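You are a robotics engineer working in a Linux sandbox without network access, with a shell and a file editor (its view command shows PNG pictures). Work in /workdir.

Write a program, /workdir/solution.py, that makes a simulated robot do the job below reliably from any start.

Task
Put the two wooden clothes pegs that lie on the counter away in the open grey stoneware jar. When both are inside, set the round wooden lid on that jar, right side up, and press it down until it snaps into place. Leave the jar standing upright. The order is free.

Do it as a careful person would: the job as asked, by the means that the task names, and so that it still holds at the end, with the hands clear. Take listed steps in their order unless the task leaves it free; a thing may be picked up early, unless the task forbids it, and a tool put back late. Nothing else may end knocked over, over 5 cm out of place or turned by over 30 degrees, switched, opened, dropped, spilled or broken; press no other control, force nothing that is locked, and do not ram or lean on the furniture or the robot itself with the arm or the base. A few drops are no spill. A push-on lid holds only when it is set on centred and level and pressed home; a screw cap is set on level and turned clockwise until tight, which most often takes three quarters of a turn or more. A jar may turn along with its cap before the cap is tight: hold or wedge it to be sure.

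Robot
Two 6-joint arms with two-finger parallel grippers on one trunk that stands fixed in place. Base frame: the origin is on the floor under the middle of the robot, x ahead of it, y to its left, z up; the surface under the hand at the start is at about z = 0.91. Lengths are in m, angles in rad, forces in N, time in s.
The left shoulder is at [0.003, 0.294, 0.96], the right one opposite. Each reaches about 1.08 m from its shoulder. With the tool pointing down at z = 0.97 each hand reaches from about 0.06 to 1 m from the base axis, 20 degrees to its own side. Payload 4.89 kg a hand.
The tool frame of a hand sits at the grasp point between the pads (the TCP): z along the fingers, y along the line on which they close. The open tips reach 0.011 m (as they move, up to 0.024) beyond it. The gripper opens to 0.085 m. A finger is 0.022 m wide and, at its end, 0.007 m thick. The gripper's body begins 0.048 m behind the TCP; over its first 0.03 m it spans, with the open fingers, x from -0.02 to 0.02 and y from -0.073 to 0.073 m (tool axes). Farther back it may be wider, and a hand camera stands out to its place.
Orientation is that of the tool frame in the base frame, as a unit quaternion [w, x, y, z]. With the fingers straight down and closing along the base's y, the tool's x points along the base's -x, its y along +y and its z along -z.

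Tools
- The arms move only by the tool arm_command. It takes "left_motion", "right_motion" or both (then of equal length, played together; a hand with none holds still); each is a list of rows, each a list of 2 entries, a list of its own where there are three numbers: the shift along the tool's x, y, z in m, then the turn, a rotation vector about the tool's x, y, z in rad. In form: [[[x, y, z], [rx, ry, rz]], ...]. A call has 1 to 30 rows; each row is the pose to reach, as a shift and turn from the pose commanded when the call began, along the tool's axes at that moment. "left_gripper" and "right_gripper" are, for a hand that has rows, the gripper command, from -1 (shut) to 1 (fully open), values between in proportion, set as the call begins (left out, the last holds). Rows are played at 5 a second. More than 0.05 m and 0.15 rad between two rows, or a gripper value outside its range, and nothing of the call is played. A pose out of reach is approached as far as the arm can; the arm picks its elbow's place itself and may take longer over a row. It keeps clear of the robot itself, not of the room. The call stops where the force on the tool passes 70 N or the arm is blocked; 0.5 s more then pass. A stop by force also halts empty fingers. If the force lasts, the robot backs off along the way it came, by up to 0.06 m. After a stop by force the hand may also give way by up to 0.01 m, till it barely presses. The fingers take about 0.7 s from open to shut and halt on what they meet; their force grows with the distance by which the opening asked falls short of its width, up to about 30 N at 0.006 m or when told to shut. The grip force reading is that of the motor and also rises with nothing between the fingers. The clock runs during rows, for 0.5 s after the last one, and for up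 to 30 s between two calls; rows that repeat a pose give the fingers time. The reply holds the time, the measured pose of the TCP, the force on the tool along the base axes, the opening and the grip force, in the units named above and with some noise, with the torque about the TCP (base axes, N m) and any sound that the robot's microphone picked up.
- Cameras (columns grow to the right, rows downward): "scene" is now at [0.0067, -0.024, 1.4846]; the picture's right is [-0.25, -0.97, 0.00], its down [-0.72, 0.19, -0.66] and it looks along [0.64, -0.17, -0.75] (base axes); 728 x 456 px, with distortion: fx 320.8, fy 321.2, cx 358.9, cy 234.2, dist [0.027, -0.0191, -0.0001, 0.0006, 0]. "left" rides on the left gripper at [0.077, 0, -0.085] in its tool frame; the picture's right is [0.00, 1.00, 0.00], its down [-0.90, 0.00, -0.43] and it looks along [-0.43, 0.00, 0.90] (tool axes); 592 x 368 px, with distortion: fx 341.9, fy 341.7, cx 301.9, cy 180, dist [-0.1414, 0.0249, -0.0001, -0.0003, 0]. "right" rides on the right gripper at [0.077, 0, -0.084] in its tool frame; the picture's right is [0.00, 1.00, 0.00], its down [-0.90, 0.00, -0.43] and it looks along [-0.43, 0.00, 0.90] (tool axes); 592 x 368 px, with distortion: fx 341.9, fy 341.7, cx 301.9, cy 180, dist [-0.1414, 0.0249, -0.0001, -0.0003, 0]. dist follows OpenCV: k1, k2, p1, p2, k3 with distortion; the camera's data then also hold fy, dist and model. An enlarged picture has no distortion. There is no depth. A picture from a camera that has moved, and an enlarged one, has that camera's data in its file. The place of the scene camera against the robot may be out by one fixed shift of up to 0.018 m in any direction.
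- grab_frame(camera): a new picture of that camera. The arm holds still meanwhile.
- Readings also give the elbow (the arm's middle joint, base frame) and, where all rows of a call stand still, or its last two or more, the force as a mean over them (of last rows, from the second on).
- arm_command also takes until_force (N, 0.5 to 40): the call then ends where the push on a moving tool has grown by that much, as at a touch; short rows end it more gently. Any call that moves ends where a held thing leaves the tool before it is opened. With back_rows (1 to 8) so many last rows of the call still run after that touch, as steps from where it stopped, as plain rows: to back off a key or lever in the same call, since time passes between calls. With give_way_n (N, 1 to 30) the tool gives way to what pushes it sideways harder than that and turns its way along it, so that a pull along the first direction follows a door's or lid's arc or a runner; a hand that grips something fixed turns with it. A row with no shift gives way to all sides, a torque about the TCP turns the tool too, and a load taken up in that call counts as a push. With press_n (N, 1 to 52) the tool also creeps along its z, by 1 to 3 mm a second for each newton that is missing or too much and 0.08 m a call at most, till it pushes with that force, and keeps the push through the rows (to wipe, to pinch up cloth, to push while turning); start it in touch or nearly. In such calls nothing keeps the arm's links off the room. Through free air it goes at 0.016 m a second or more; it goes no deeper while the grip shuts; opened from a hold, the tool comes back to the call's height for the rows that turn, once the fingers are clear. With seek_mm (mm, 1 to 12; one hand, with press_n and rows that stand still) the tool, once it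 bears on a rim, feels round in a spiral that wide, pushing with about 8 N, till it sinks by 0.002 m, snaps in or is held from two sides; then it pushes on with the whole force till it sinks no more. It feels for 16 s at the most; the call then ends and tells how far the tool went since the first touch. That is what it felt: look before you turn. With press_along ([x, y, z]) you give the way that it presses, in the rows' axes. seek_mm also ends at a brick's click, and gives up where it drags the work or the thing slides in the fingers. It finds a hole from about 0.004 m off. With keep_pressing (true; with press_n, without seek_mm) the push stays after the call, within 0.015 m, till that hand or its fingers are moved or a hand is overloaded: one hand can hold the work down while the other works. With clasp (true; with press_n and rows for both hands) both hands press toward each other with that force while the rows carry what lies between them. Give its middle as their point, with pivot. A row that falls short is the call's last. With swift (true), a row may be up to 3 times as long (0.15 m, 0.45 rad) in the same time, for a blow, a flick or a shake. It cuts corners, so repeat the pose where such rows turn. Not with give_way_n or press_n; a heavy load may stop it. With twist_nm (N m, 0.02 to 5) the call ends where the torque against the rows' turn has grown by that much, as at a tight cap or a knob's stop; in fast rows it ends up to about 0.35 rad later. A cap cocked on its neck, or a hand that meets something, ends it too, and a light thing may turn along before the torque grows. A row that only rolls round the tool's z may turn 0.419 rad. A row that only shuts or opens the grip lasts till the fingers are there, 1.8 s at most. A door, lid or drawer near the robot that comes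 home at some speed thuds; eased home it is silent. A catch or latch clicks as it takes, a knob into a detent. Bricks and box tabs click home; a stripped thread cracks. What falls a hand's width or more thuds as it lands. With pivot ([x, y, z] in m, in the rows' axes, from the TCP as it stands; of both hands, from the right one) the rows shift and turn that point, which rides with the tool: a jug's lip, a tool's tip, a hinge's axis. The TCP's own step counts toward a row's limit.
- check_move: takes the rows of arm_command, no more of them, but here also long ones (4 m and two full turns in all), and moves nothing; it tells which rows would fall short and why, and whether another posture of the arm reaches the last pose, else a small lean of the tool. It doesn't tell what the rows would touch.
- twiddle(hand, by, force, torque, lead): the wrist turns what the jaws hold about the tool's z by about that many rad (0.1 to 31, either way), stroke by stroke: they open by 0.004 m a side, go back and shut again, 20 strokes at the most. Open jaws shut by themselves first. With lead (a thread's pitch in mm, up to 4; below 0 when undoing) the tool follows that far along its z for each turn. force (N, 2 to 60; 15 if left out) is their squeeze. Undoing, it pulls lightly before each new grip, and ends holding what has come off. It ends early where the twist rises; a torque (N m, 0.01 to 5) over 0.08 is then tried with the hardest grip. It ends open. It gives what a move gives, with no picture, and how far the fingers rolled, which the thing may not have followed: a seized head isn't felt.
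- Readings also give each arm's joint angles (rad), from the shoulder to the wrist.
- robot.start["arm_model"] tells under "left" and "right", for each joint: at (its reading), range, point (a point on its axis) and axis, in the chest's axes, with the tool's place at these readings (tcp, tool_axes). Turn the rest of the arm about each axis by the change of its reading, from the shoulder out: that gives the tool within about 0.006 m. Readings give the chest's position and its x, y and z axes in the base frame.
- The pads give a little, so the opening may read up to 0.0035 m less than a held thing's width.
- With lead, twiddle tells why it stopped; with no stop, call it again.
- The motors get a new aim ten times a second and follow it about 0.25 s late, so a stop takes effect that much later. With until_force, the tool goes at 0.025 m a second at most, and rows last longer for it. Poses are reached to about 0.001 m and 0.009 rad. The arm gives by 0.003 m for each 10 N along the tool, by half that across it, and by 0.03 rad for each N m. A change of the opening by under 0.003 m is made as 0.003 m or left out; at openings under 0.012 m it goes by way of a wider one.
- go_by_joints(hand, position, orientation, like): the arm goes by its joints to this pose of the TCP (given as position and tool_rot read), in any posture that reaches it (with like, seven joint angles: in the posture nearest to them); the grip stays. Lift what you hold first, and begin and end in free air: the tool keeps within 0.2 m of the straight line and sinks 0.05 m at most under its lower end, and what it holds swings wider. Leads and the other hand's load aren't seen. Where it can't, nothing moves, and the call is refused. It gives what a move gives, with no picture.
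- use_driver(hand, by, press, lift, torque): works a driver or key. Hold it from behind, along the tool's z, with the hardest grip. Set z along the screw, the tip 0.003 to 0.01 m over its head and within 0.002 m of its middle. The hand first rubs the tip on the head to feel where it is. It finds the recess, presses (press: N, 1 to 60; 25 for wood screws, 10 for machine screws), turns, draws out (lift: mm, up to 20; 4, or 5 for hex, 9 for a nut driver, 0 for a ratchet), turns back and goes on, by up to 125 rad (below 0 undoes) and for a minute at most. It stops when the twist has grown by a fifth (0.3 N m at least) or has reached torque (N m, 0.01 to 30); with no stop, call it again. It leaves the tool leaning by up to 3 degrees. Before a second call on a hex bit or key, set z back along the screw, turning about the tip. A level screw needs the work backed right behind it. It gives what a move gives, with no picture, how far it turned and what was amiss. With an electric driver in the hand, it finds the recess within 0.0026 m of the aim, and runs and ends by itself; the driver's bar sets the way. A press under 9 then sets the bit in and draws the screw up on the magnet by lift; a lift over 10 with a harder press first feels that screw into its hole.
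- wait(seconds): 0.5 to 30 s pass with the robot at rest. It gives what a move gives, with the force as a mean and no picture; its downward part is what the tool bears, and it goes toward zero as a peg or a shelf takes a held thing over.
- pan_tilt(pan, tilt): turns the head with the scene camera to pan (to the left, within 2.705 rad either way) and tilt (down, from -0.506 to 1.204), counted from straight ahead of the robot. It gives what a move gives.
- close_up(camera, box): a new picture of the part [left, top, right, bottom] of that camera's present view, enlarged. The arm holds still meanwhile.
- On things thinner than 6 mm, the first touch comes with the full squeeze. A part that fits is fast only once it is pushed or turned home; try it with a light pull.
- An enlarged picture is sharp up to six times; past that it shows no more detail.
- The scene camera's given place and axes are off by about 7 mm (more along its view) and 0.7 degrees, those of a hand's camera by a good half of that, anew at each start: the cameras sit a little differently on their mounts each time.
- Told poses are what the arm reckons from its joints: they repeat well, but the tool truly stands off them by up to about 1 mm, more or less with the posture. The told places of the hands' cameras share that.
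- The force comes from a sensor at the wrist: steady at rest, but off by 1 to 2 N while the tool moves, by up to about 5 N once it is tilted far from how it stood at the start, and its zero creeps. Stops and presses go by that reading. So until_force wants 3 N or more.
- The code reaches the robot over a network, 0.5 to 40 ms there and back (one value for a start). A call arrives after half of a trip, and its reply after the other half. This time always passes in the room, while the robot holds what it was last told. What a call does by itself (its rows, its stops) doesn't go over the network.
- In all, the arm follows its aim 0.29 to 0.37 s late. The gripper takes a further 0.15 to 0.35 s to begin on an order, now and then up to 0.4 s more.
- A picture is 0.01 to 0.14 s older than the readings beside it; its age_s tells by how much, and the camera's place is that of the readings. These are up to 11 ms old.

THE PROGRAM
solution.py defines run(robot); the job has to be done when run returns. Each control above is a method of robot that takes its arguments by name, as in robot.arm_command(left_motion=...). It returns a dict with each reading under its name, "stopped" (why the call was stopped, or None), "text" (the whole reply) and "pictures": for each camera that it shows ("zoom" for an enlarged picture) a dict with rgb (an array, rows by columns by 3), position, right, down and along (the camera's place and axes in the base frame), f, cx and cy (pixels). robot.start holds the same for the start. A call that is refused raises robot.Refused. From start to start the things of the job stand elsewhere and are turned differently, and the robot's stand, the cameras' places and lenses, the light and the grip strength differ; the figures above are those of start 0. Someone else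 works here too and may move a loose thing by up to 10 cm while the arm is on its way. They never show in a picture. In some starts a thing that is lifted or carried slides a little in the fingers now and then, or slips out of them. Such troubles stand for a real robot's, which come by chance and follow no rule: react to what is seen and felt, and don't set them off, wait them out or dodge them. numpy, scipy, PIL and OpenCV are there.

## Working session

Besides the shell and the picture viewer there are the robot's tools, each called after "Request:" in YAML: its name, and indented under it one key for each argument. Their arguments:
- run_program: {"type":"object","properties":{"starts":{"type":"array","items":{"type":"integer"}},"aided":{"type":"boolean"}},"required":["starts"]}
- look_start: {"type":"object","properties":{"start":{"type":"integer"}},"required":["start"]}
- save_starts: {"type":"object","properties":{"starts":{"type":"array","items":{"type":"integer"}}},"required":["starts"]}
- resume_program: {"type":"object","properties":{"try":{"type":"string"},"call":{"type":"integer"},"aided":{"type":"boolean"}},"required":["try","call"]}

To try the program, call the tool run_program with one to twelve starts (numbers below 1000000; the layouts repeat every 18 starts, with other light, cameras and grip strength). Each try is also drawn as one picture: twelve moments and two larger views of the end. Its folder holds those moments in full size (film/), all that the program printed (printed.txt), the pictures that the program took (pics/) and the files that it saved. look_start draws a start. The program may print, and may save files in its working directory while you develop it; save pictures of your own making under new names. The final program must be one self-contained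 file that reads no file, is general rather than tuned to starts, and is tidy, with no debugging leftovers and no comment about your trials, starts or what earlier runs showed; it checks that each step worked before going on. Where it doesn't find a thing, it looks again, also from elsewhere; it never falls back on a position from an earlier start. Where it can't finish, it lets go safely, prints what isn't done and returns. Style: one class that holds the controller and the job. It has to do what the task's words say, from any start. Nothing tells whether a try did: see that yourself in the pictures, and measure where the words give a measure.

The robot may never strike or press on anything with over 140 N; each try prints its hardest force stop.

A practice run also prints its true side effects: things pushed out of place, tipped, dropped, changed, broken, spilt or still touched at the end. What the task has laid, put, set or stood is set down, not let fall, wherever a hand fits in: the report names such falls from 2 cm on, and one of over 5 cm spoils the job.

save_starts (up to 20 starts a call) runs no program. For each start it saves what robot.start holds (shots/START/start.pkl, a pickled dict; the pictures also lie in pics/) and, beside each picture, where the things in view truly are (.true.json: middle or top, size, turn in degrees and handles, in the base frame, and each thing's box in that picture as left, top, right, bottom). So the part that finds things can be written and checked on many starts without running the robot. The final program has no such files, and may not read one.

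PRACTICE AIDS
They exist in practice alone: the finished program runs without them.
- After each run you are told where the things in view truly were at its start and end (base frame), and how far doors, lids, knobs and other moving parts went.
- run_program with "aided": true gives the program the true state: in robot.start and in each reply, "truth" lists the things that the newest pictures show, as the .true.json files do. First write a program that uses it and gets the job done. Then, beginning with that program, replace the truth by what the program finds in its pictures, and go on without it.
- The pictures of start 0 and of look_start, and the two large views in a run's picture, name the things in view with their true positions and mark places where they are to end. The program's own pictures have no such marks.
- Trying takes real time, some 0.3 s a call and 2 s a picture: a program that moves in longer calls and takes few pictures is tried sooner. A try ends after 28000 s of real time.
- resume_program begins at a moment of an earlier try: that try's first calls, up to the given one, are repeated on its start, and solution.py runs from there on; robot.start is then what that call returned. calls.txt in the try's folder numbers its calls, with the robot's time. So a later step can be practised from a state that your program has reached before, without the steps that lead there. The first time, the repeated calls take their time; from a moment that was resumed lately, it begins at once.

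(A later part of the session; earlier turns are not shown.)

```bash
cd /workdir; cut -c1-260 $(ls -d runs/* | tail -1)/log.txt
```

```text
[10 10s] see_jar -> (array([ 0.6192, -0.0132,  1.032 ]), 0.05427431043579348)
[15 18s] see_jar -> (array([ 0.6145, -0.008 ,  1.032 ]), 0.054156217743655304)
[19 22s] see_jar -> (array([ 0.6196, -0.0048,  1.032 ]), 0.05413220433298939)
[19 22s]   # calibration right [ 0.6187 -0.0092 -0.0026 -0.0011 -0.0064] [ 0.0001 -0.     -0.0004 -0.      0.0001  0.0001 -0.     -0.0001  0.0002]
[19 22s] find_jar right -> None jar [ 0.6187 -0.0092  1.032 ] lid None TRUE peg [0.465, 0.02, 0.915] y-70 t0 | peg [0.424, -0.381, 0.915] y47 t0 | jar [0.618, -0.01, 0.971] y55 t0 | lid [0.51, 0.2, 0.924] y-90 t0
[22 25s] glance -> True
[26 30s]   # peg fit [0.4676 0.0228 1.9166] [-0.9259063897395927, -0.6027684579994377]
[26 30s] find_peg -> (array([0.4676, 0.0228, 0.91  ]), 1.916640596264723) jar [ 0.6187 -0.0092  1.032 ] lid [0.503  0.202  0.9375] TRUE peg [0.465, 0.02, 0.915] y-70 t0 | peg [0.424, -0.381, 0.915] y47 t0 | jar [0.618, -0.01, 0.971] y55 t0 | lid [0.51, 0.2, 0.
[26 30s] choose_grasp -> None
[27 30s] choose_grasp -> ('right', (0.0, 0, 0.0, 0.034))
[31 34s] glance -> False
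[33 35s]   # peg fit [0.4673 0.0234 1.9158] [-0.9153696187188601, -0.6037909338215632]
[36 42s]   # peg fit [0.4673 0.0219 1.9185] [-0.9112110473636976, -0.5630950590134398]
[39 46s] take_peg right -> True jar [ 0.6187 -0.0092  1.032 ] lid [0.503  0.202  0.9375] TRUE peg [0.464, 0.02, 0.929] y-70 t0 | peg [0.424, -0.381, 0.915] y47 t0 | jar [0.618, -0.01, 0.971] y55 t0 | lid [0.51, 0.2, 0.924] y-90 t0
[41 48s] carry_low right -> True
[43 51s] lay_peg_handy -> None jar [ 0.6187 -0.0092  1.032 ] lid [0.503  0.202  0.9375] TRUE peg [0.468, -0.123, 0.915] y-50 t0 | peg [0.424, -0.381, 0.915] y47 t0 | jar [0.618, -0.01, 0.971] y55 t0 | lid [0.51, 0.2, 0.924] y-90 t0
[47 55s] glance -> False
[51 59s]   # peg fit [ 0.4695 -0.1188  2.2573] [-0.9255717193726096, -0.6182977151463742]
[51 59s] find_peg -> (array([ 0.4695, -0.1188,  0.91  ]), 2.2572950381040364) jar [ 0.6187 -0.0092  1.032 ] lid [0.503  0.202  0.9375] TRUE peg [0.468, -0.123, 0.915] y-50 t0 | peg [0.424, -0.381, 0.915] y47 t0 | jar [0.618, -0.01, 0.971] y55 t0 | lid [0.51, 0
[52 59s] choose_grasp -> ('right', (-0.023, 0.0, 0.8726646259971648, 0.034))
[55 62s] glance -> False
[57 63s]   # peg fit [ 0.4699 -0.1207  2.256 ] [-0.934047260903905, -0.6248763146295736]
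[60 70s]   # peg fit [ 0.4702 -0.1206  2.2552] [-0.9476640714306855, -0.6136294721147063]
[63 75s] take_peg right -> True jar [ 0.6187 -0.0092  1.032 ] lid [0.503  0.202  0.9375] TRUE peg [0.467, -0.123, 0.929] y-51 t0 | peg [0.424, -0.381, 0.915] y47 t0 | jar [0.618, -0.01, 0.971] y55 t0 | lid [0.51, 0.2, 0.924] y-90 t0
[67 79s] see_jar -> (array([ 0.6184, -0.0099,  1.032 ]), 0.05477417674164869)
[71 88s] hang_peg_into_jar right -> True jar [ 0.6184 -0.0099  1.032 ] lid [0.503  0.202  0.9375] TRUE peg [0.617, -0.024, 0.919] y-43 t0 | peg [0.424, -0.381, 0.915] y47 t0 | jar [0.618, -0.01, 0.971] y55 t0 | lid [0.51, 0.2, 0.924] y-90 t0
[77 94s] see_jar -> (array([ 0.6187, -0.0093,  1.032 ]), 0.055411303077837974)
[77 94s] count_stowed -> 0.9162
[77 94s] find_jar right -> None jar [ 0.6187 -0.0093  1.032 ] lid [0.503  0.202  0.9375] TRUE peg [0.617, -0.024, 0.919] y-43 t0 | peg [0.424, -0.381, 0.915] y47 t0 | jar [0.618, -0.01, 0.971] y55 t0 | lid [0.51, 0.2, 0.924] y-90 t0
[77 94s]   # wood in jar True 0.9162
[80 97s] glance -> False
[84 101s]   # peg fit [ 0.4201 -0.3771  3.952 ] [-0.6126130341186955, -0.9367986705396179]
[84 101s] find_peg -> (array([ 0.4201, -0.3771,  0.91  ]), -2.331207746015675) jar [ 0.6187 -0.0093  1.032 ] lid [0.503  0.202  0.9375] TRUE peg [0.617, -0.024, 0.919] y-43 t0 | peg [0.424, -0.381, 0.915] y47 t0 | jar [0.618, -0.01, 0.971] y55 t0 | lid [0.51, 
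[85 101s] choose_grasp -> ('right', (-0.023, 0.0, 0.8726646259971648, 0.034))
[89 108s] glance -> False
[91 108s]   # peg fit [ 0.4221 -0.3772  3.9498] [-0.6269676922954388, -0.9419438408121921]
[94 115s]   # peg fit [ 0.4222 -0.3762  3.9521] [-0.6145793818690629, -0.9455452850637807]
[96 119s] take_peg right -> False jar [ 0.6187 -0.0093  1.032 ] lid [0.503  0.202  0.9375] TRUE peg [0.617, -0.024, 0.919] y-43 t0 | peg [0.477, -0.425, 0.915] y46 t0 | jar [0.618, -0.01, 0.971] y55 t0 | lid [0.51, 0.2, 0.924] y-90 t0
[100 123s] glance -> False
[104 127s]   # peg fit [ 0.4735 -0.4217  3.9431] [-0.6410600589510664, -0.9443378642084042]
[104 127s] find_peg -> (array([ 0.4735, -0.4217,  0.91  ]), -2.340053040212542) jar [ 0.6187 -0.0093  1.032 ] lid [0.503  0.202  0.9375] TRUE peg [0.617, -0.024, 0.919] y-43 t0 | peg [0.477, -0.425, 0.915] y46 t0 | jar [0.618, -0.01, 0.971] y55 t0 | lid [0.51,
[105 127s] choose_grasp -> ('right', (-0.023, 0.0, 0.8726646259971648, 0.034))
[109 132s] glance -> False
[111 132s]   # peg fit [ 0.4749 -0.421   3.9436] [-0.6228094734980874, -0.9427988537647508]
[114 139s]   # peg fit [ 0.4752 -0.4205  3.9424] [-0.6168349311786948, -0.9497309616594124]
[117 144s] take_peg right -> True jar [ 0.6187 -0.0093  1.032 ] lid [0.503  0.202  0.9375] TRUE peg [0.617, -0.024, 0.919] y-43 t0 | peg [0.476, -0.425, 0.929] y47 t0 | jar [0.618, -0.01, 0.971] y55 t0 | lid [0.51, 0.2, 0.924] y-90 t0
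[117 144s] carry_low right -> False
[121 149s] see_jar -> (array([ 0.6193, -0.0088,  1.032 ]), 0.05512830889955794)
[125 158s] hang_peg_into_jar right -> True jar [ 0.6193 -0.0088  1.032 ] lid [0.503  0.202  0.9375] TRUE peg [0.619, -0.022, 0.919] y-49 t0 | peg [0.632, -0.011, 0.927] y39 t14 | jar [0.618, -0.01, 0.971] y55 t0 | lid [0.51, 0.2, 0.924] y-90 t0
[131 165s] see_jar -> (array([ 0.6191, -0.0091,  1.032 ]), 0.05538201052503231)
[131 165s] count_stowed -> 1.6412
[131 165s] find_jar right -> None jar [ 0.6191 -0.0091  1.032 ] lid [0.503  0.202  0.9375] TRUE peg [0.619, -0.022, 0.919] y-49 t0 | peg [0.632, -0.011, 0.927] y39 t14 | jar [0.618, -0.01, 0.971] y55 t0 | lid [0.51, 0.2, 0.924] y-90 t0
[131 165s]   # wood in jar True 1.6412
[137 172s] see_jar -> (array([ 0.6209, -0.0084,  1.032 ]), 0.05402518714821323)
[144 180s] see_jar -> (array([ 0.621 , -0.0082,  1.032 ]), 0.053998827220811584)
[148 183s] see_jar -> None
[156 192s] see_jar -> (array([ 0.6212, -0.0092,  1.032 ]), 0.054048478183946994)
[161 200s] see_jar -> (array([ 0.6175, -0.0083,  1.032 ]), 0.05401938049062659)
[165 204s] see_jar -> (array([ 0.6171, -0.0104,  1.032 ]), 0.054042942785571264)
[165 204s]   # calibration left [ 0.6191 -0.0095  0.0009 -0.002  -0.006 ] [ 0.     -0.     -0.     -0.      0.      0.0001  0.      0.     -0.    ]
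[165 204s] find_jar left -> None jar [ 0.6191 -0.0095  1.032 ] lid [0.503  0.202  0.9375] TRUE peg [0.619, -0.022, 0.919] y-49 t0 | peg [0.632, -0.011, 0.927] y39 t14 | jar [0.618, -0.01, 0.971] y55 t0 | lid [0.51, 0.2, 0.924] y-90 t0
[169 207s] see_lid -> [0.5104 0.2006 0.9388]
[169 207s] find_lid -> None jar [ 0.6191 -0.0095  1.032 ] lid [0.5104 0.2006 0.9388] TRUE peg [0.619, -0.022, 0.919] y-49 t0 | peg [0.632, -0.011, 0.927] y39 t14 | jar [0.618, -0.01, 0.971] y55 t0 | lid [0.51, 0.2, 0.924] y-90 t0
[176 216s] glance -> False
[178 217s] see_lid -> [0.5104 0.2016 0.9397]
[181 225s] see_lid -> [0.5104 0.2011 0.9371]
[188 234s] clasp_lid -> True jar [ 0.6191 -0.0095  1.032 ] lid [0.5104 0.2011 0.9375] TRUE peg [0.619, -0.022, 0.919] y-49 t0 | peg [0.632, -0.011, 0.927] y39 t14 | jar [0.618, -0.01, 0.971] y55 t0 | lid [0.511, 0.201, 0.924] y-90 t0
[196 244s] see_jar -> (array([ 0.6209, -0.0096,  1.032 ]), 0.05477999203232771)
[197 244s] see_jar -> (array([ 0.621 , -0.0095,  1.032 ]), 0.05496247090469378)
[197 244s]   # jar past lid [(array([ 0.6209, -0.0096,  1.032 ]), 0.05477999203232771), (array([ 0.621 , -0.0095,  1.032 ]), 0.05496247090469378)]
[201 250s]    ! stopped in row 8 (right hand): the force on the tool changed by as much as   0.0857 0.0857
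[201 250s]   # lowered 0.0008 [ 1.      1.3     0.2    -0.1511  0.1402 -0.035 ] 2.2488
[205 256s]    ! stopped in row 7 (right hand): the force on the tool changed by as much as   0.0857 0.0857
[205 256s]   # lowered 0.0007 [-0.1     1.      2.3    -0.1355 -0.0305 -0.0687] 2.1980
[209 261s]    ! stopped in row 7 (left hand): the force on the tool changed by as much as w  0.0857 0.0857
[209 261s]   # lowered 0.0007 [ 1.2     0.6     1.8    -0.2016  0.1705  0.106 ] 1.8963
[214 268s]    ! stopped in row 7 (left hand): the force on the tool changed by as much as w  0.0857 0.0857
[214 268s]   # lowered 0.0008 [ 0.5    -0.3     1.3     0.072   0.0305  0.0191] 2.2943
[218 273s]    ! stopped in row 8 (right hand): the force on the tool changed by as much as   0.0857 0.0857
[218 273s]   # lowered 0.0005 [-1.4    -0.2     0.8     0.0157 -0.1898 -0.0031] 2.4957
[223 279s]    ! stopped in row 8 (right hand): the force on the tool changed by as much as   0.0857 0.0857
[223 279s]   # lowered 0.0006 [-0.1     0.6     0.1     0.0696 -0.0494  0.0893] 3.0945
[230 286s] see_jar -> (array([ 0.6156, -0.008 ,  1.032 ]), 0.05535859161318909)
[231 286s] see_jar -> (array([ 0.6145, -0.0082,  1.032 ]), 0.05470920435718726)
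[231 286s]   # jar past lid [(array([ 0.6156, -0.008 ,  1.032 ]), 0.05535859161318909), (array([ 0.6145, -0.0082,  1.032 ]), 0.05470920435718726)]
[235 292s]    ! stopped in row 7 (right hand): the force on the tool changed by as much as   0.0860 0.0860
[235 292s]   # lowered 0.0006 [-0.6     1.      0.2    -0.0866 -0.1083 -0.0301] 2.8425
[239 298s]    ! stopped in row 8 (left hand): the force on the tool changed by as much as w  0.0860 0.0860
[239 298s]   # lowered 0.0006 [-1.4    -0.5     1.6    -0.0194 -0.0802 -0.1008] 2.9462
[243 303s]    ! stopped in row 7 (left hand): the force on the tool changed by as much as w  0.0860 0.0860
[243 303s]   # lowered 0.0001 [ 0.     -1.2     1.1     0.1187  0.0701  0.0531] 2.9916
[247 309s]    ! stopped in row 8 (left hand): the force on the tool changed by as much as w  0.0860 0.0860
[247 309s]   # lowered 0.0005 [ 1.1    -0.8     0.8     0.101   0.15    0.0733] 3.0420
[251 314s]    ! stopped in row 7 (left hand): the force on the tool changed by as much as w  0.0860 0.0860
[251 314s]   # lowered 0.0003 [-0.6     0.4     1.     -0.0015 -0.0698 -0.0134] 3.0955
[255 319s]    ! stopped in row 8 (left hand): the force on the tool changed by as much as w  0.0860 0.0860
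[255 319s]   # lowered 0.0009 [ 0.3     0.7     1.3    -0.1162  0.03   -0.0061] 3.0923
[262 326s] see_jar -> (array([ 0.6155, -0.0091,  1.032 ]), 0.0545458811284792)
[263 326s] see_jar -> (array([ 0.6143, -0.0084,  1.032 ]), 0.05460397217946191)
[263 326s]   # jar past lid [(array([ 0.6155, -0.0091,  1.032 ]), 0.0545458811284792), (array([ 0.6143, -0.0084,  1.032 ]), 0.05460397217946191)]
[267 332s]    ! stopped in row 6 (left hand): the force on the tool changed by as much as w  0.0860 0.0860
[267 332s]   # lowered 0.0001 [-0.1    -0.7    -0.3     0.1737  0.0212 -0.0147] 3.3918
[271 338s]    ! stopped in row 8 (left hand): the force on the tool changed by as much as w  0.0860 0.0860
[271 338s]   # lowered 0.0005 [-0.4     0.4     0.5    -0.0747 -0.0592 -0.0547] 3.4399
[275 343s]    ! stopped in row 7 (left hand): the force on the tool changed by as much as w  0.0860 0.0860
[275 343s]   # lowered 0.0004 [-0.6     0.      1.8    -0.0322 -0.0899  0.0065] 2.9954
[279 348s]    ! stopped in row 8 (left hand): the force on the tool changed by as much as w  0.0860 0.0860
[279 348s]   # lowered 0.0005 [-1.1    -0.4     0.4     0.0924 -0.1701 -0.1088] 3.0454
[283 354s]    ! stopped in row 7 (right hand): the force on the tool changed by as much as   0.0860 0.0860
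[283 354s]   # lowered 0.0004 [-0.3     0.      0.9    -0.0571 -0.0098 -0.0816] 2.8430
[287 359s]    ! stopped in row 7 (right hand): the force on the tool changed by as much as   0.0860 0.0860
[287 359s]   # lowered 0.0003 [ 0.8    -0.3     2.4    -0.1132  0.0999  0.0488] 2.8343
[289 361s] set_lid_on -> False jar [ 0.6145 -0.0058  1.032 ] lid [ 0.6172 -0.0079  1.0595] TRUE peg [0.633, -0.011, 0.927] y40 t14 | jar [0.618, -0.01, 0.971] y56 t0 | lid [0.615, -0.007, 1.046] y-89 t0
[298 370s] see_lid -> [ 0.6154 -0.0065  1.0578]
[298 370s] find_lid -> None jar [ 0.6145 -0.0058  1.032 ] lid [ 0.6154 -0.0065  1.0578] TRUE peg [0.633, -0.011, 0.927] y40 t14 | jar [0.618, -0.01, 0.971] y56 t0 | lid [0.615, -0.007, 1.044] y-89 t8
[304 379s]    ! stopped in row 4 (right hand): the force on the tool changed by as much as   0.0853 0.0295
[304 379s]   # touch 0.0118
[304 379s]   # pressed 0.0118 []
[306 382s] press_lid -> False jar [ 0.6145 -0.0058  1.032 ] lid [ 0.6154 -0.0065  1.0578] TRUE peg [0.633, -0.011, 0.927] y40 t14 | jar [0.618, -0.01, 0.971] y56 t0 | lid [0.616, -0.008, 1.044] y-89 t8
[313 388s] see_lid -> None
[313 388s] clasp_lid -> False jar [ 0.6145 -0.0058  1.032 ] lid [ 0.6154 -0.0065  1.0578] TRUE peg [0.633, -0.011, 0.927] y40 t14 | jar [0.618, -0.01, 0.971] y56 t0 | lid [0.616, -0.008, 1.044] y-89 t8
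[322 396s] see_lid -> [ 0.616  -0.0069  1.0573]
[322 396s] find_lid -> None jar [ 0.6145 -0.0058  1.032 ] lid [ 0.616  -0.0069  1.0573] TRUE peg [0.633, -0.011, 0.927] y40 t14 | jar [0.618, -0.01, 0.971] y56 t0 | lid [0.616, -0.008, 1.044] y-89 t8
[328 406s]    ! stopped in row 4 (right hand): the force on the tool changed by as much as   0.0853 0.0299
[328 406s]   # touch 0.0118
[328 406s]   # pressed 0.0118 []
[330 409s] press_lid -> False jar [ 0.6145 -0.0058  1.032 ] lid [ 0.616  -0.0069  1.0573] TRUE peg [0.633, -0.011, 0.927] y40 t14 | jar [0.618, -0.01, 0.971] y56 t0 | lid [0.616, -0.008, 1.044] y-89 t8
[337 415s] see_lid -> None
[337 415s] clasp_lid -> False jar [ 0.6145 -0.0058  1.032 ] lid [ 0.616  -0.0069  1.0573] TRUE peg [0.633, -0.011, 0.927] y40 t14 | jar [0.618, -0.01, 0.971] y56 t0 | lid [0.616, -0.008, 1.044] y-89 t8
[346 423s] see_lid -> [ 0.6162 -0.0069  1.0571]
[346 423s] find_lid -> None jar [ 0.6145 -0.0058  1.032 ] lid [ 0.6162 -0.0069  1.0571] TRUE peg [0.633, -0.011, 0.927] y40 t14 | jar [0.618, -0.01, 0.971] y56 t0 | lid [0.616, -0.008, 1.044] y-89 t8
[352 433s]    ! stopped in row 4 (right hand): the force on the tool changed by as much as   0.0853 0.0302
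[352 433s]   # touch 0.0118
[352 433s]   # pressed 0.0118 []
[354 436s] press_lid -> False jar [ 0.6145 -0.0058  1.032 ] lid [ 0.6162 -0.0069  1.0571] TRUE peg [0.633, -0.011, 0.927] y40 t14 | jar [0.618, -0.01, 0.971] y56 t0 | lid [0.616, -0.008, 1.044] y-89 t8
[361 442s] see_lid -> None
[361 442s] clasp_lid -> False jar [ 0.6145 -0.0058  1.032 ] lid [ 0.6162 -0.0069  1.0571] TRUE peg [0.633, -0.011, 0.927] y40 t14 | jar [0.618, -0.01, 0.971] y56 t0 | lid [0.616, -0.008, 1.044] y-89 t8
[370 450s] see_lid -> [ 0.6164 -0.0071  1.057 ]
[370 450s] find_lid -> None jar [ 0.6145 -0.0058  1.032 ] lid [ 0.6164 -0.0071  1.057 ] TRUE peg [0.633, -0.011, 0.927] y40 t14 | jar [0.618, -0.01, 0.971] y56 t0 | lid [0.616, -0.008, 1.044] y-89 t8
[376 460s]    ! stopped in row 4 (right hand): the force on the tool changed by as much as   0.0853 0.0302
[376 460s]   # touch 0.0117
[376 460s]   # pressed 0.0117 []
[378 463s] press_lid -> False jar [ 0.6145 -0.0058  1.032 ] lid [ 0.6164 -0.0071  1.057 ] TRUE peg [0.633, -0.011, 0.927] y40 t14 | jar [0.618, -0.01, 0.971] y56 t0 | lid [0.616, -0.008, 1.044] y-89 t8
[385 469s] see_lid -> None
[385 469s] clasp_lid -> False jar [ 0.6145 -0.0058  1.032 ] lid [ 0.6164 -0.0071  1.057 ] TRUE peg [0.633, -0.011, 0.927] y40 t14 | jar [0.618, -0.01, 0.971] y56 t0 | lid [0.616, -0.008, 1.044] y-89 t8
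[394 477s] see_lid -> [ 0.6166 -0.0071  1.0572]
[394 477s] find_lid -> None jar [ 0.6145 -0.0058  1.032 ] lid [ 0.6166 -0.0071  1.0572] TRUE peg [0.633, -0.011, 0.927] y40 t14 | jar [0.618, -0.01, 0.971] y56 t0 | lid [0.616, -0.008, 1.044] y-89 t8
[400 486s]    ! stopped in row 4 (right hand): the force on the tool changed by as much as   0.0853 0.0299
[400 486s]   # touch 0.0117
[400 486s]   # pressed 0.0117 []
[402 489s] press_lid -> False jar [ 0.6145 -0.0058  1.032 ] lid [ 0.6166 -0.0071  1.0572] TRUE peg [0.633, -0.011, 0.927] y40 t14 | jar [0.618, -0.01, 0.971] y56 t0 | lid [0.617, -0.008, 1.043] y-89 t8
[409 495s] see_lid -> None
[409 495s] clasp_lid -> False jar [ 0.6145 -0.0058  1.032 ] lid [ 0.6166 -0.0071  1.0572] TRUE peg [0.633, -0.011, 0.927] y40 t14 | jar [0.618, -0.01, 0.971] y56 t0 | lid [0.617, -0.008, 1.043] y-89 t8
[418 503s] see_lid -> [ 0.6169 -0.0074  1.057 ]
[418 503s] find_lid -> None jar [ 0.6145 -0.0058  1.032 ] lid [ 0.6169 -0.0074  1.057 ] TRUE peg [0.633, -0.011, 0.927] y40 t14 | jar [0.618, -0.01, 0.971] y56 t0 | lid [0.617, -0.008, 1.043] y-89 t8
[424 513s]    ! stopped in row 4 (right hand): the force on the tool changed by as much as   0.0853 0.0302
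[424 513s]   # touch 0.0113
[424 513s]   # pressed 0.0113 []
[426 516s] press_lid -> False jar [ 0.6145 -0.0058  1.032 ] lid [ 0.6169 -0.0074  1.057 ] TRUE peg [0.633, -0.011, 0.927] y40 t14 | jar [0.618, -0.01, 0.971] y56 t0 | lid [0.617, -0.008, 1.043] y-89 t8
[433 522s] see_lid -> None
[433 522s] clasp_lid -> False jar [ 0.6145 -0.0058  1.032 ] lid [ 0.6169 -0.0074  1.057 ] TRUE peg [0.633, -0.011, 0.927] y40 t14 | jar [0.618, -0.01, 0.971] y56 t0 | lid [0.617, -0.008, 1.043] y-89 t8
[442 530s] see_lid -> [ 0.617  -0.0073  1.0569]
[442 530s] find_lid -> None jar [ 0.6145 -0.0058  1.032 ] lid [ 0.617  -0.0073  1.0569] TRUE peg [0.633, -0.011, 0.927] y40 t14 | jar [0.618, -0.01, 0.971] y56 t0 | lid [0.617, -0.008, 1.043] y-89 t8
[448 540s]    ! stopped in row 4 (right hand): the force on the tool changed by as much as   0.0853 0.0302
[448 540s]   # touch 0.0114
[448 540s]   # pressed 0.0114 []
[450 542s] press_lid -> False jar [ 0.6145 -0.0058  1.032 ] lid [ 0.617  -0.0073  1.0569] TRUE peg [0.633, -0.011, 0.927] y40 t14 | jar [0.618, -0.01, 0.971] y56 t0 | lid [0.617, -0.008, 1.043] y-89 t8
[457 548s] see_lid -> [ 0.6162 -0.0079  1.0522]
[460 552s] see_lid -> [ 0.6181 -0.0077  1.0505]
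[467 561s] clasp_lid -> True jar [ 0.6145 -0.0058  1.032 ] lid [ 0.6181 -0.0077  1.0569] TRUE peg [0.634, -0.011, 0.927] y40 t14 | jar [0.619, -0.01, 0.971] y56 t0 | lid [0.618, -0.008, 1.044] y-88 t8
[473 566s] see_jar -> (array([ 0.6173, -0.0085,  1.032 ]), 0.05457465385687395)
[474 566s] see_jar -> (array([ 0.6162, -0.0077,  1.032 ]), 0.05475865165021451)
[474 566s]   # jar past lid [(array([ 0.6173, -0.0085,  1.032 ]), 0.05457465385687395), (array([ 0.6162, -0.0077,  1.032 ]), 0.05475865165021451)]
[478 573s]    ! stopped in row 8 (right hand): the force on the tool changed by as much as   0.0857 0.0860
[478 573s]   # lowered 0.0007 [-0.8     0.6     0.3    -0.2416 -0.1104  0.0182] 2.3490
[482 578s]    ! stopped in row 8 (right hand): the force on the tool changed by as much as   0.0857 0.0860
[482 578s]   # lowered 0.0011 [-0.5     0.7     1.3     0.0641  0.0001 -0.0235] 2.1494
[486 584s]    ! stopped in row 7 (right hand): the force on the tool changed by as much as   0.0857 0.0860
[486 584s]   # lowered 0.0003 [-0.1    -0.6     1.6    -0.1238 -0.0308 -0.0544] 2.3970
[490 589s]    ! stopped in row 8 (right hand): the force on the tool changed by as much as   0.0857 0.0860
[490 589s]   # lowered 0.0006 [ 1.2     0.3     0.7    -0.1248  0.1397  0.1467] 2.5433
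[495 596s]    ! stopped in row 7 (left hand): the force on the tool changed by as much as w  0.0860 0.0860
[495 596s]   # lowered 0.0002 [1.1    0.1    1.     0.1956 0.1012 0.0027] 2.4401
[499 601s]    ! stopped in row 7 (right hand): the force on the tool changed by as much as   0.0857 0.0860
[499 601s]   # lowered 0.0005 [ 0.3    -0.6     0.4     0.1304  0.0297 -0.019 ] 2.2444
[506 608s] see_jar -> (array([ 0.6175, -0.0078,  1.032 ]), 0.055556875037805334)
[507 608s] see_jar -> (array([ 0.6159, -0.0075,  1.032 ]), 0.054553906497021534)
[507 608s]   # jar past lid [(array([ 0.6175, -0.0078,  1.032 ]), 0.055556875037805334), (array([ 0.6159, -0.0075,  1.032 ]), 0.054553906497021534)]
[511 614s]    ! stopped in row 8 (right hand): the force on the tool changed by as much as   0.0857 0.0860
[511 614s]   # lowered 0.0009 [ 0.3    -0.5     0.3     0.0822 -0.0296  0.0536] 2.6441
[515 620s]    ! stopped in row 7 (left hand): the force on the tool changed by as much as w  0.0860 0.0860
[515 620s]   # lowered -0.0002 [-0.2     0.1     0.9     0.1856 -0.0895 -0.0498] 2.4907
[519 624s]    ! stopped in row 6 (right hand): the force on the tool changed by as much as   0.0857 0.0860
[519 624s]   # lowered -0.0014 [ 1.4     0.9     0.8    -0.0053  0.1897  0.1045] 2.6412
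[524 631s]    ! stopped in row 6 (right hand): the force on the tool changed by as much as   0.0860 0.0860
[524 631s]   # lowered -0.0007 [-0.8     0.2     1.      0.0307 -0.0699 -0.008 ] 2.7934
[529 636s]    ! stopped in row 4 (right hand): the force on the tool changed by as much as   0.0860 0.0860
[529 636s]   # lowered -0.0026 [-0.5     0.3     0.9     0.1006 -0.0397 -0.0495] 2.8400
[533 641s]    ! stopped in row 5 (right hand): the force on the tool changed by as much as   0.0860 0.0860
[533 641s]   # lowered -0.0024 [ 1.2    -1.1     0.7    -0.0179  0.1002  0.1305] 4.9897
[538 646s] see_jar -> (array([ 0.6223, -0.0091,  1.032 ]), 0.05485152261729409)
[539 646s] see_jar -> (array([ 0.6226, -0.0088,  1.032 ]), 0.05506775775866022)
[539 646s]   # jar past lid [(array([ 0.6223, -0.0091,  1.032 ]), 0.05485152261729409), (array([ 0.6226, -0.0088,  1.032 ]), 0.05506775775866022)]
[541 647s] see_jar -> (array([ 0.6226, -0.0091,  1.032 ]), 0.054800575330943097)
[542 647s] see_jar -> (array([ 0.6226, -0.0095,  1.032 ]), 0.05565376351867444)
[542 647s]   # jar past lid [(array([ 0.6226, -0.0091,  1.032 ]), 0.054800575330943097), (array([ 0.6226, -0.0095,  1.032 ]), 0.05565376351867444)]
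[546 652s]    ! stopped in row 3 (right hand): the force on the tool changed by as much as   0.0860 0.0860
[546 652s]   # lowered -0.0049 [ 1.      0.5    -2.8    -0.0064  0.26   -0.0105] 3.4875
[550 657s]    ! stopped in row 4 (right hand): the force on the tool changed by as much as   0.0860 0.0860
[550 657s]   # lowered -0.0046 [ 2.5     1.8    -4.      0.0884  0.0924  0.0962] 2.8974
[554 662s]    ! stopped in row 4 (right hand): the force on the tool changed by as much as   0.0860 0.0860
[554 662s]   # lowered -0.0038 [-0.1     1.     -2.4    -0.1176 -0.0799 -0.074 ] 4.6036
[557 666s]    ! stopped in row 5 (right hand): the force on the tool changed by as much as   0.0860 0.0860
[557 666s]   # lowered -0.0024 [ 0.3     0.2     0.4     0.0664  0.0503 -0.1076] 4.5378
[560 669s]    ! stopped in row 4 (right hand): the force on the tool changed by as much as   0.0860 0.0860
[560 669s]   # lowered -0.0029 [ 0.1    -0.2     0.9    -0.0339  0.0103  0.0557] 2.7950
[564 674s]    ! stopped in row 5 (right hand): the force on the tool changed by as much as   0.0860 0.0860
[564 674s]   # lowered -0.0025 [ 0.5    -0.3     0.8     0.0237  0.0798  0.1022] 3.1486
[567 677s] set_lid_on -> False jar [ 0.627  -0.0089  1.032 ] lid [ 0.6225 -0.0089  1.0595] TRUE peg [0.623, -0.024, 0.919] y-47 t0 | peg [0.636, -0.012, 0.927] y42 t13 | jar [0.621, -0.012, 0.971] y58 t0 | lid [0.627, -0.008, 1.049] y-89 t4
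[576 686s] see_lid -> [ 0.625  -0.0088  1.0573]
[576 686s] find_lid -> None jar [ 0.627  -0.0089  1.032 ] lid [ 0.625  -0.0088  1.0573] TRUE peg [0.623, -0.024, 0.919] y-47 t0 | peg [0.636, -0.012, 0.927] y42 t13 | jar [0.621, -0.012, 0.971] y58 t0 | lid [0.625, -0.01, 1.044] y-88 t8
[582 696s]    ! stopped in row 4 (right hand): the force on the tool changed by as much as   0.0853 0.0302
[582 696s]   # touch 0.0118
[582 696s]   # pressed 0.0118 []
[584 698s] press_lid -> False jar [ 0.627  -0.0089  1.032 ] lid [ 0.625  -0.0088  1.0573] TRUE peg [0.623, -0.024, 0.919] y-47 t0 | peg [0.636, -0.012, 0.927] y42 t13 | jar [0.621, -0.012, 0.971] y58 t0 | lid [0.624, -0.01, 1.044] y-88 t8
[591 704s] see_lid -> None
[591 704s] clasp_lid -> False jar [ 0.627  -0.0089  1.032 ] lid [ 0.625  -0.0088  1.0573] TRUE peg [0.623, -0.024, 0.919] y-47 t0 | peg [0.636, -0.012, 0.927] y42 t13 | jar [0.621, -0.012, 0.971] y58 t0 | lid [0.624, -0.01, 1.044] y-88 t8
[600 713s] see_lid -> [ 0.6251 -0.0094  1.0565]
[600 713s] find_lid -> None jar [ 0.627  -0.0089  1.032 ] lid [ 0.6251 -0.0094  1.0565] TRUE peg [0.623, -0.024, 0.919] y-47 t0 | peg [0.636, -0.012, 0.927] y42 t13 | jar [0.621, -0.012, 0.971] y58 t0 | lid [0.624, -0.01, 1.044] y-88 t8
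[606 722s]    ! stopped in row 4 (right hand): the force on the tool changed by as much as   0.0853 0.0299
[606 722s]   # touch 0.0121
[606 722s]   # pressed 0.0121 []
[608 725s] press_lid -> False jar [ 0.627  -0.0089  1.032 ] lid [ 0.6251 -0.0094  1.0565] TRUE peg [0.623, -0.024, 0.919] y-47 t0 | peg [0.636, -0.012, 0.927] y42 t13 | jar [0.621, -0.012, 0.971] y58 t0 | lid [0.624, -0.01, 1.044] y-88 t8
[615 731s] see_lid -> [ 0.625  -0.0087  1.0545]
[618 735s] see_lid -> None
[618 735s] clasp_lid -> False jar [ 0.627  -0.0089  1.032 ] lid [ 0.625  -0.0087  1.0565] TRUE peg [0.623, -0.024, 0.919] y-47 t0 | peg [0.636, -0.012, 0.927] y42 t13 | jar [0.621, -0.012, 0.971] y58 t0 | lid [0.624, -0.01, 1.044] y-88 t8
[625 744s] cpu 14.3835
```

```bash
cd /workdir && ls && wc -l src/*.py dev/*.py && cat dev/build.sh
```

```text
__pycache__
dev
pics
runs
shots
solution.py
src
start0
v
    59 src/0head.py
   134 src/1motion.py
   117 src/2plan.py
   288 src/3vision.py
   181 src/4pegs.py
   222 src/5lid.py
    51 dev/base.py
    33 dev/e1.py
    29 dev/e2.py
    55 dev/e3.py
    35 dev/e4.py
    22 dev/e5.py
    39 dev/e6.py
     9 dev/e7.py
    10 dev/mont.py
  1001 dev/sol.py
    26 dev/v1.py
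    10 dev/v2.py
    15 dev/v3.py
    51 dev/wrap.py
  2387 total
cd /workdir; cat src/*.py > solution.py; cp solution.py dev/sol.py
if [ "$1" = dev ]; then cat dev/wrap.py $2 >> solution.py; fi; python3 -m py_compile solution.py
```

```bash
cd /workdir && cat src/0head.py src/1motion.py src/2plan.py
```

```text
"""Put two clothes pegs into the stoneware jar and press its wooden lid home.

A pose is [x, y, z, heading, lean]: the TCP, the level direction of the hand's camera side,
and the angle by which the fingers point from straight down toward that direction.
"""
import cv2
import numpy as np
from scipy.optimize import least_squares, minimize
from scipy.spatial.transform import Rotation

HANDS = ("left", "right")
SIDE = {"left": 1.0, "right": -1.0}
OTHER = {"left": "right", "right": "left"}
UP = np.array([0.0, 0.0, 1.0])

# The things, in metres.
COUNTER = 0.91
JAR_RADIUS = 0.0555
JAR_WALL = 0.004
RIM = COUNTER + 0.122
LID_RADIUS = 0.0575
LID_HEIGHT = 0.0275
LID_PLUG = 0.010
PEG_LENGTH = 0.072
PEG_HEIGHT = 0.010
PEG_COUNT = 2

# The gripper.
FULL_OPENING = 0.085
FINGER_HALF_WIDTH = 0.011

# The way of working.
TRAVEL_HEIGHT = RIM + 0.11
REACH_MIDDLE, REACH_HALF = (0.48, 0.0), (0.32, 0.66)
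CLASP_LEAN = np.radians(35)
CLASP_FORCE = 14.0


class PegsIntoJar:
    """The controller and the job."""

    def __init__(self, robot):
        self.robot = robot
        self.state = robot.start
        self.heard = []
        self.aim, self.aim_axes, self.arms, self.lens = {}, {}, {}, {}
        for hand in HANDS:
            self.adopt_measured(hand)
            position, axes = self.measured(hand)
            self.arms[hand] = self.arm_geometry(hand)
            self.lens[hand] = axes.T @ (robot.start["pictures"][hand]["position"] - position)
        self.lens_error = {}
        self.scene_error = np.zeros(3)
        self.jar = None
        self.lid = None
        self.pegs = []
        self.clutter_from = np.inf
        self.stowed = 0

    # ------------------------------------------------------------------ poses

    @staticmethod
    def wrap(angle):
        return (angle + np.pi) % (2 * np.pi) - np.pi

    @staticmethod
    def toward(heading):
        return np.array([np.cos(heading), np.sin(heading), 0.0])

    @staticmethod
    def apart(one, other):
        """The level distance between two points or poses."""
        return np.hypot(one[0] - other[0], one[1] - other[1])

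    @staticmethod
    def shifted(pose, shift):
        return np.array([*(pose[:3] + shift), *pose[3:]])

    @staticmethod
    def axes(heading, lean):
        """The tool's x, y and z as columns."""
        ch, sh, cl, sl = np.cos(heading), np.sin(heading), np.cos(lean), np.sin(lean)
        return np.array([[ch * cl, sh, ch * sl], [sh * cl, -ch, sh * sl], [sl, 0.0, -cl]])

    @staticmethod
    def tip_length(opening):
        """How far the finger tips reach beyond the TCP."""
        return np.interp(opening, [0.015, 0.043, 0.07, FULL_OPENING], [0.024, 0.022, 0.0165, 0.011])

    def pose_with(self, local, point, heading, lean):
        """The pose that brings a point given in the tool frame to a point in the base frame."""
        return np.array([*(point - self.axes(heading, lean) @ local), heading, lean])

    # ------------------------------------------------------------------ moving

    def measured(self, hand):
        w, x, y, z = self.state[hand + "_tool_rot"]
        return np.array(self.state[hand + "_position"]), Rotation.from_quat([x, y, z, w]).as_matrix()

    def opening(self, hand):
        return self.state[hand + "_grip_width"]

    def force(self, hand):
        return np.array(self.state[hand + "_wrist_force"])

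    def adopt_measured(self, hand):
        position, axes = self.measured(hand)
        heading, lean = np.arctan2(axes[0, 1], -axes[1, 1]), np.arctan2(axes[2, 0], -axes[2, 2])
        self.aim[hand], self.aim_axes[hand] = np.array([*position, heading, lean]), axes

    def rows(self, hand, path):
        """Poses as shifts and turns from the pose last commanded."""
        back = self.aim_axes[hand].T
        return [[(back @ (pose[:3] - self.aim[hand][:3])).tolist(),
                 Rotation.from_matrix(back @ self.axes(*pose[3:])).as_rotvec().tolist()] for pose in path]

    @staticmethod
    def row_count(start, end, step):
        change = end - start
        return max(1, int(np.ceil(max(np.linalg.norm(change[:3]) / step, np.linalg.norm(change[3:]) / 0.13))))

    def play(self, paths, opening=None, **options):
        """Play paths of equal length, one for each hand named. Gives why that was stopped, or None."""
        for first in range(0, len(next(iter(paths.values()))), 22):
            call = dict(options)
            for hand, path in paths.items():
                call[hand + "_motion"] = self.rows(hand, path[first:first + 22])
                if opening is not None:
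                    call[hand + "_gripper"] = float(np.clip(2 * opening / FULL_OPENING - 1, -1, 1))
            self.state = self.robot.arm_command(**call)
            if self.state.get("heard"):
                self.heard.append(str(self.state["heard"]))
            stopped = self.state["stopped"]
            for hand, path in paths.items():
                end = path[first:first + 22][-1]
                self.aim[hand], self.aim_axes[hand] = np.array(end), self.axes(*end[3:])
                if np.linalg.norm(self.measured(hand)[0] - end[:3]) > 0.02:
                    stopped = stopped or "the arm fell short"
            if stopped:
                for hand in paths:
                    self.adopt_measured(hand)
                return stopped
        return None

    def move(self, goals, step=0.03, dwell=0, **options):
        """Take the hands named straight to their poses, together."""
        ends = {}
        for hand, goal in goals.items():
            ends[hand] = np.array(goal)
            ends[hand][3] = self.aim[hand][3] + self.wrap(goal[3] - self.aim[hand][3])
        count = max(self.row_count(self.aim[hand], end, step) for hand, end in ends.items())
        return self.play({hand: [*np.linspace(self.aim[hand], end, count + 1)[1:]] + [end] * dwell
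                          for hand, end in ends.items()}, **options)

    def shift(self, hands, shift, **options):
        return self.move({hand: self.shifted(self.aim[hand], shift) for hand in hands}, **options)

    def grip(self, hand, opening):
        if abs(self.opening(hand) - opening) > 0.003:
            self.play({hand: [self.aim[hand]]}, opening)

    def descend(self, goals, touch=7.0):
        """Go gently to poses near other things. Gives how far short of them a touch ended it."""
        for hand in goals:
            self.aim[hand][:3] = self.measured(hand)[0]
        self.move(goals, step=0.01, until_force=touch)
        return max(np.linalg.norm(self.aim[hand][:3] - goal[:3]) for hand, goal in goals.items())

    def rise(self, hands, height=TRAVEL_HEIGHT, step=0.03):
        """Take empty hands straight up."""
        for _ in range(3):
            goals = {hand: self.shifted(self.aim[hand], UP * (height - self.aim[hand][2]))
                     for hand in hands if self.aim[hand][2] < height - 0.005}
            if not goals or not self.move(goals, step):
                return

    def travel(self, hand, goals, height=TRAVEL_HEIGHT):
        """Go over the things to the first of some poses that can be reached; tells if it got there."""
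        for goal in goals:
            path = self.plan(hand, goal, height)
            if path is not None:
                return not self.play({hand: path})
        return False

    def park(self, *hands):
        """Take hands to their own sides, out of the other's way and of the head's view."""
        for hand in hands:
            place = np.array([0.42, 0.33 * SIDE[hand], COUNTER + 0.37])
            if np.linalg.norm(self.aim[hand][:3] - place) > 0.01:
                self.rise([hand])
                headings = (self.aim[hand][3], np.pi, np.pi / 2, -np.pi / 2)
                self.travel(hand, [np.array([*place, heading, 0.0]) for heading in headings])

    # ------------------------------------------------------------------ planning

    def arm_geometry(self, hand):
        """The arm's joints and tool in the base frame, as they stand at the start."""
        model = self.state["arm_model"][hand]
        chest = np.array(self.state["chest axes"])
        return {"at": np.array(model["at"]), "range": np.array(model["range"]), "tool": self.measured(hand),
                "points": model["point"] @ chest + self.state["chest position"], "axes": model["axis"] @ chest}

    def forward(self, hand, joints):
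        """The joints' points and axes and the tool's place and axes at these joint angles."""
        arm = self.arms[hand]
        turn, shift, points, axes = np.eye(3), np.zeros(3), [], []
        for point, axis, angle in zip(arm["points"], arm["axes"], joints - arm["at"]):
            points.append(turn @ point + shift)
            axes.append(turn @ axis)
            about = cv2.Rodrigues(axes[-1] * angle)[0]
            turn, shift = about @ turn, about @ (shift - points[-1]) + points[-1]
        return np.array(points), np.array(axes), turn @ arm["tool"][0] + shift, turn @ arm["tool"][1]

    def solve(self, hand, pose, joints):
        """Joint angles near the given ones that reach a pose within their ranges, or None."""
        wanted, found = self.axes(*pose[3:]), joints
        low, high = self.arms[hand]["range"].T
        for _ in range(8):
            points, axes, tcp, tool = self.forward(hand, found)
            error = np.concatenate([pose[:3] - tcp, cv2.Rodrigues(wanted @ tool.T)[0].ravel()])
            if np.linalg.norm(error) < 0.002:
                free = (low == high) | ((found > low + 0.05) & (found < high - 0.05)) | (abs(found) <= abs(joints))
                return found if free.all() and abs(found - joints).max() < 0.5 else None
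            jacobian = np.hstack([np.cross(axes, tcp - points), axes])
            found = found + jacobian @ np.linalg.solve(jacobian.T @ jacobian + 1e-5 * np.eye(6), error)
        return None

    def hand_balls(self, pose, opening):
        """The gripper as balls [x, y, z, radius]; the first four are the fingers."""
        half, tip = opening / 2, self.tip_length(opening)
        pairs = [(half + 0.005, tip - 0.011, 0.012), (half + 0.012, tip - 0.036, 0.016),
                 (0.024 + 0.85 * half, tip - 0.052, 0.017), (0.044 + 0.25 * half, -0.062, 0.021)]
        balls = np.array([[0, side * y, z, radius] for y, z, radius in pairs for side in (1, -1)]
                         + [[0, 0, -0.06, 0.025], [0, 0, -0.115, 0.044], [0.08, 0, -0.09, 0.026],
                            [-0.043, 0, -0.09, 0.02], [-0.043, 0, -0.115, 0.02]])
        balls[:, :3] = balls[:, :3] @ self.axes(*pose[3:]).T + pose[:3]
        return balls

    def arm_balls(self, hand, joints):
        """The forearm and the wrist as balls."""
        points, axes, _, _ = self.forward(hand, joints)
        elbow, first, second, flange = points[3:]
        third = flange + axes[6] * ((second - flange) @ axes[6])
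        return np.array([[*point, 0.055] for point in np.linspace(elbow, first, 6)]
                        + [[*point, 0.078] for point in (first, (first + second) / 2, second, third)]
                        + [[*(third + flange) / 2, 0.05], [*flange, 0.045]])

    def posts(self):
        """The things that are in the way, as upright cylinders [x, y, top, radius]."""
        posts = [[*(middle + self.toward(heading) * along)[:2], COUNTER + PEG_HEIGHT, 0.012]
                 for middle, heading in self.pegs for along in (-0.026, 0.0, 0.026)]
        if self.jar is not None:
            posts.append([*self.jar, JAR_RADIUS])
        if self.lid is not None:
            posts.append([*self.lid, LID_RADIUS])
        return posts

    def room(self, balls):
        """The least gap between the balls and the things, the counter and whatever stands behind the jar."""
        ground = COUNTER + np.clip(balls[4:, 0] - self.clutter_from, 0, 0.16)
        gaps = [(balls[4:, 2] - balls[4:, 3] - ground).min()]
        for x, y, top, radius in self.posts():
            beside = np.hypot(balls[:, 0] - x, balls[:, 1] - y) - radius
            gaps.append((np.hypot(beside.clip(0), (balls[:, 2] - top).clip(0)) - balls[:, 3]).min())
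        return min(gaps)

    def follow(self, hand, corners, opening, margin):
        """The rows through some poses if the arm can follow them with room to spare, else None."""
        joints = np.array(self.state[hand + "_joint angles"])
        path, start = [], self.aim[hand]
        margin = min(margin, self.room(self.hand_balls(start, opening)) - 0.001)
        for end in corners:
            if not path or abs(end - start).max() > 1e-6:
                path += [*np.linspace(start, end, self.row_count(start, end, 0.04) + 1)[1:]]
            start = end
        for pose in path:
            joints = self.solve(hand, pose, joints)
            if joints is None:
                return None
            if self.room(np.vstack([self.hand_balls(pose, opening), self.arm_balls(hand, joints)])) < margin:
                return None
        return path if self.in_reach({hand: path}) else None

    def in_reach(self, paths):
        """Whether the robot itself finds that it can follow the paths."""
        call = {}
        for hand, path in paths.items():
            picks = np.linspace(0, len(path) - 1, min(len(path), 30)).round().astype(int)
            call[hand + "_motion"] = self.rows(hand, [path[pick] for pick in picks])
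        try:
            return "fall short" not in self.robot.check_move(**call)["text"]
        except self.robot.Refused:
            return False

    def plan(self, hand, goal, height=TRAVEL_HEIGHT, opening=None, margin=0.004):
        """A path up, across and down to a pose, turning either way round, or None."""
        start = self.aim[hand]
        opening = self.opening(hand) if opening is None else opening
        short = self.wrap(goal[3] - start[3])
        aside = [0.48, 0.12 * SIDE[hand], max(height, TRAVEL_HEIGHT) + 0.03]
        for by_way_of in (None, aside):
            for turn in (short, short - np.copysign(2 * np.pi, short)):
                end = np.array([*goal[:3], start[3] + turn, goal[4]])
                first, last = (self.shifted(pose, UP * max(0.0, height - pose[2])) for pose in (start, end))
                between = [np.array([*by_way_of, pose[3], 0.0]) for pose in (start, end) if by_way_of]
                path = self.follow(hand, [first, *between, last, end], opening, margin)
                if path is not None:
                    return path
        return None
```

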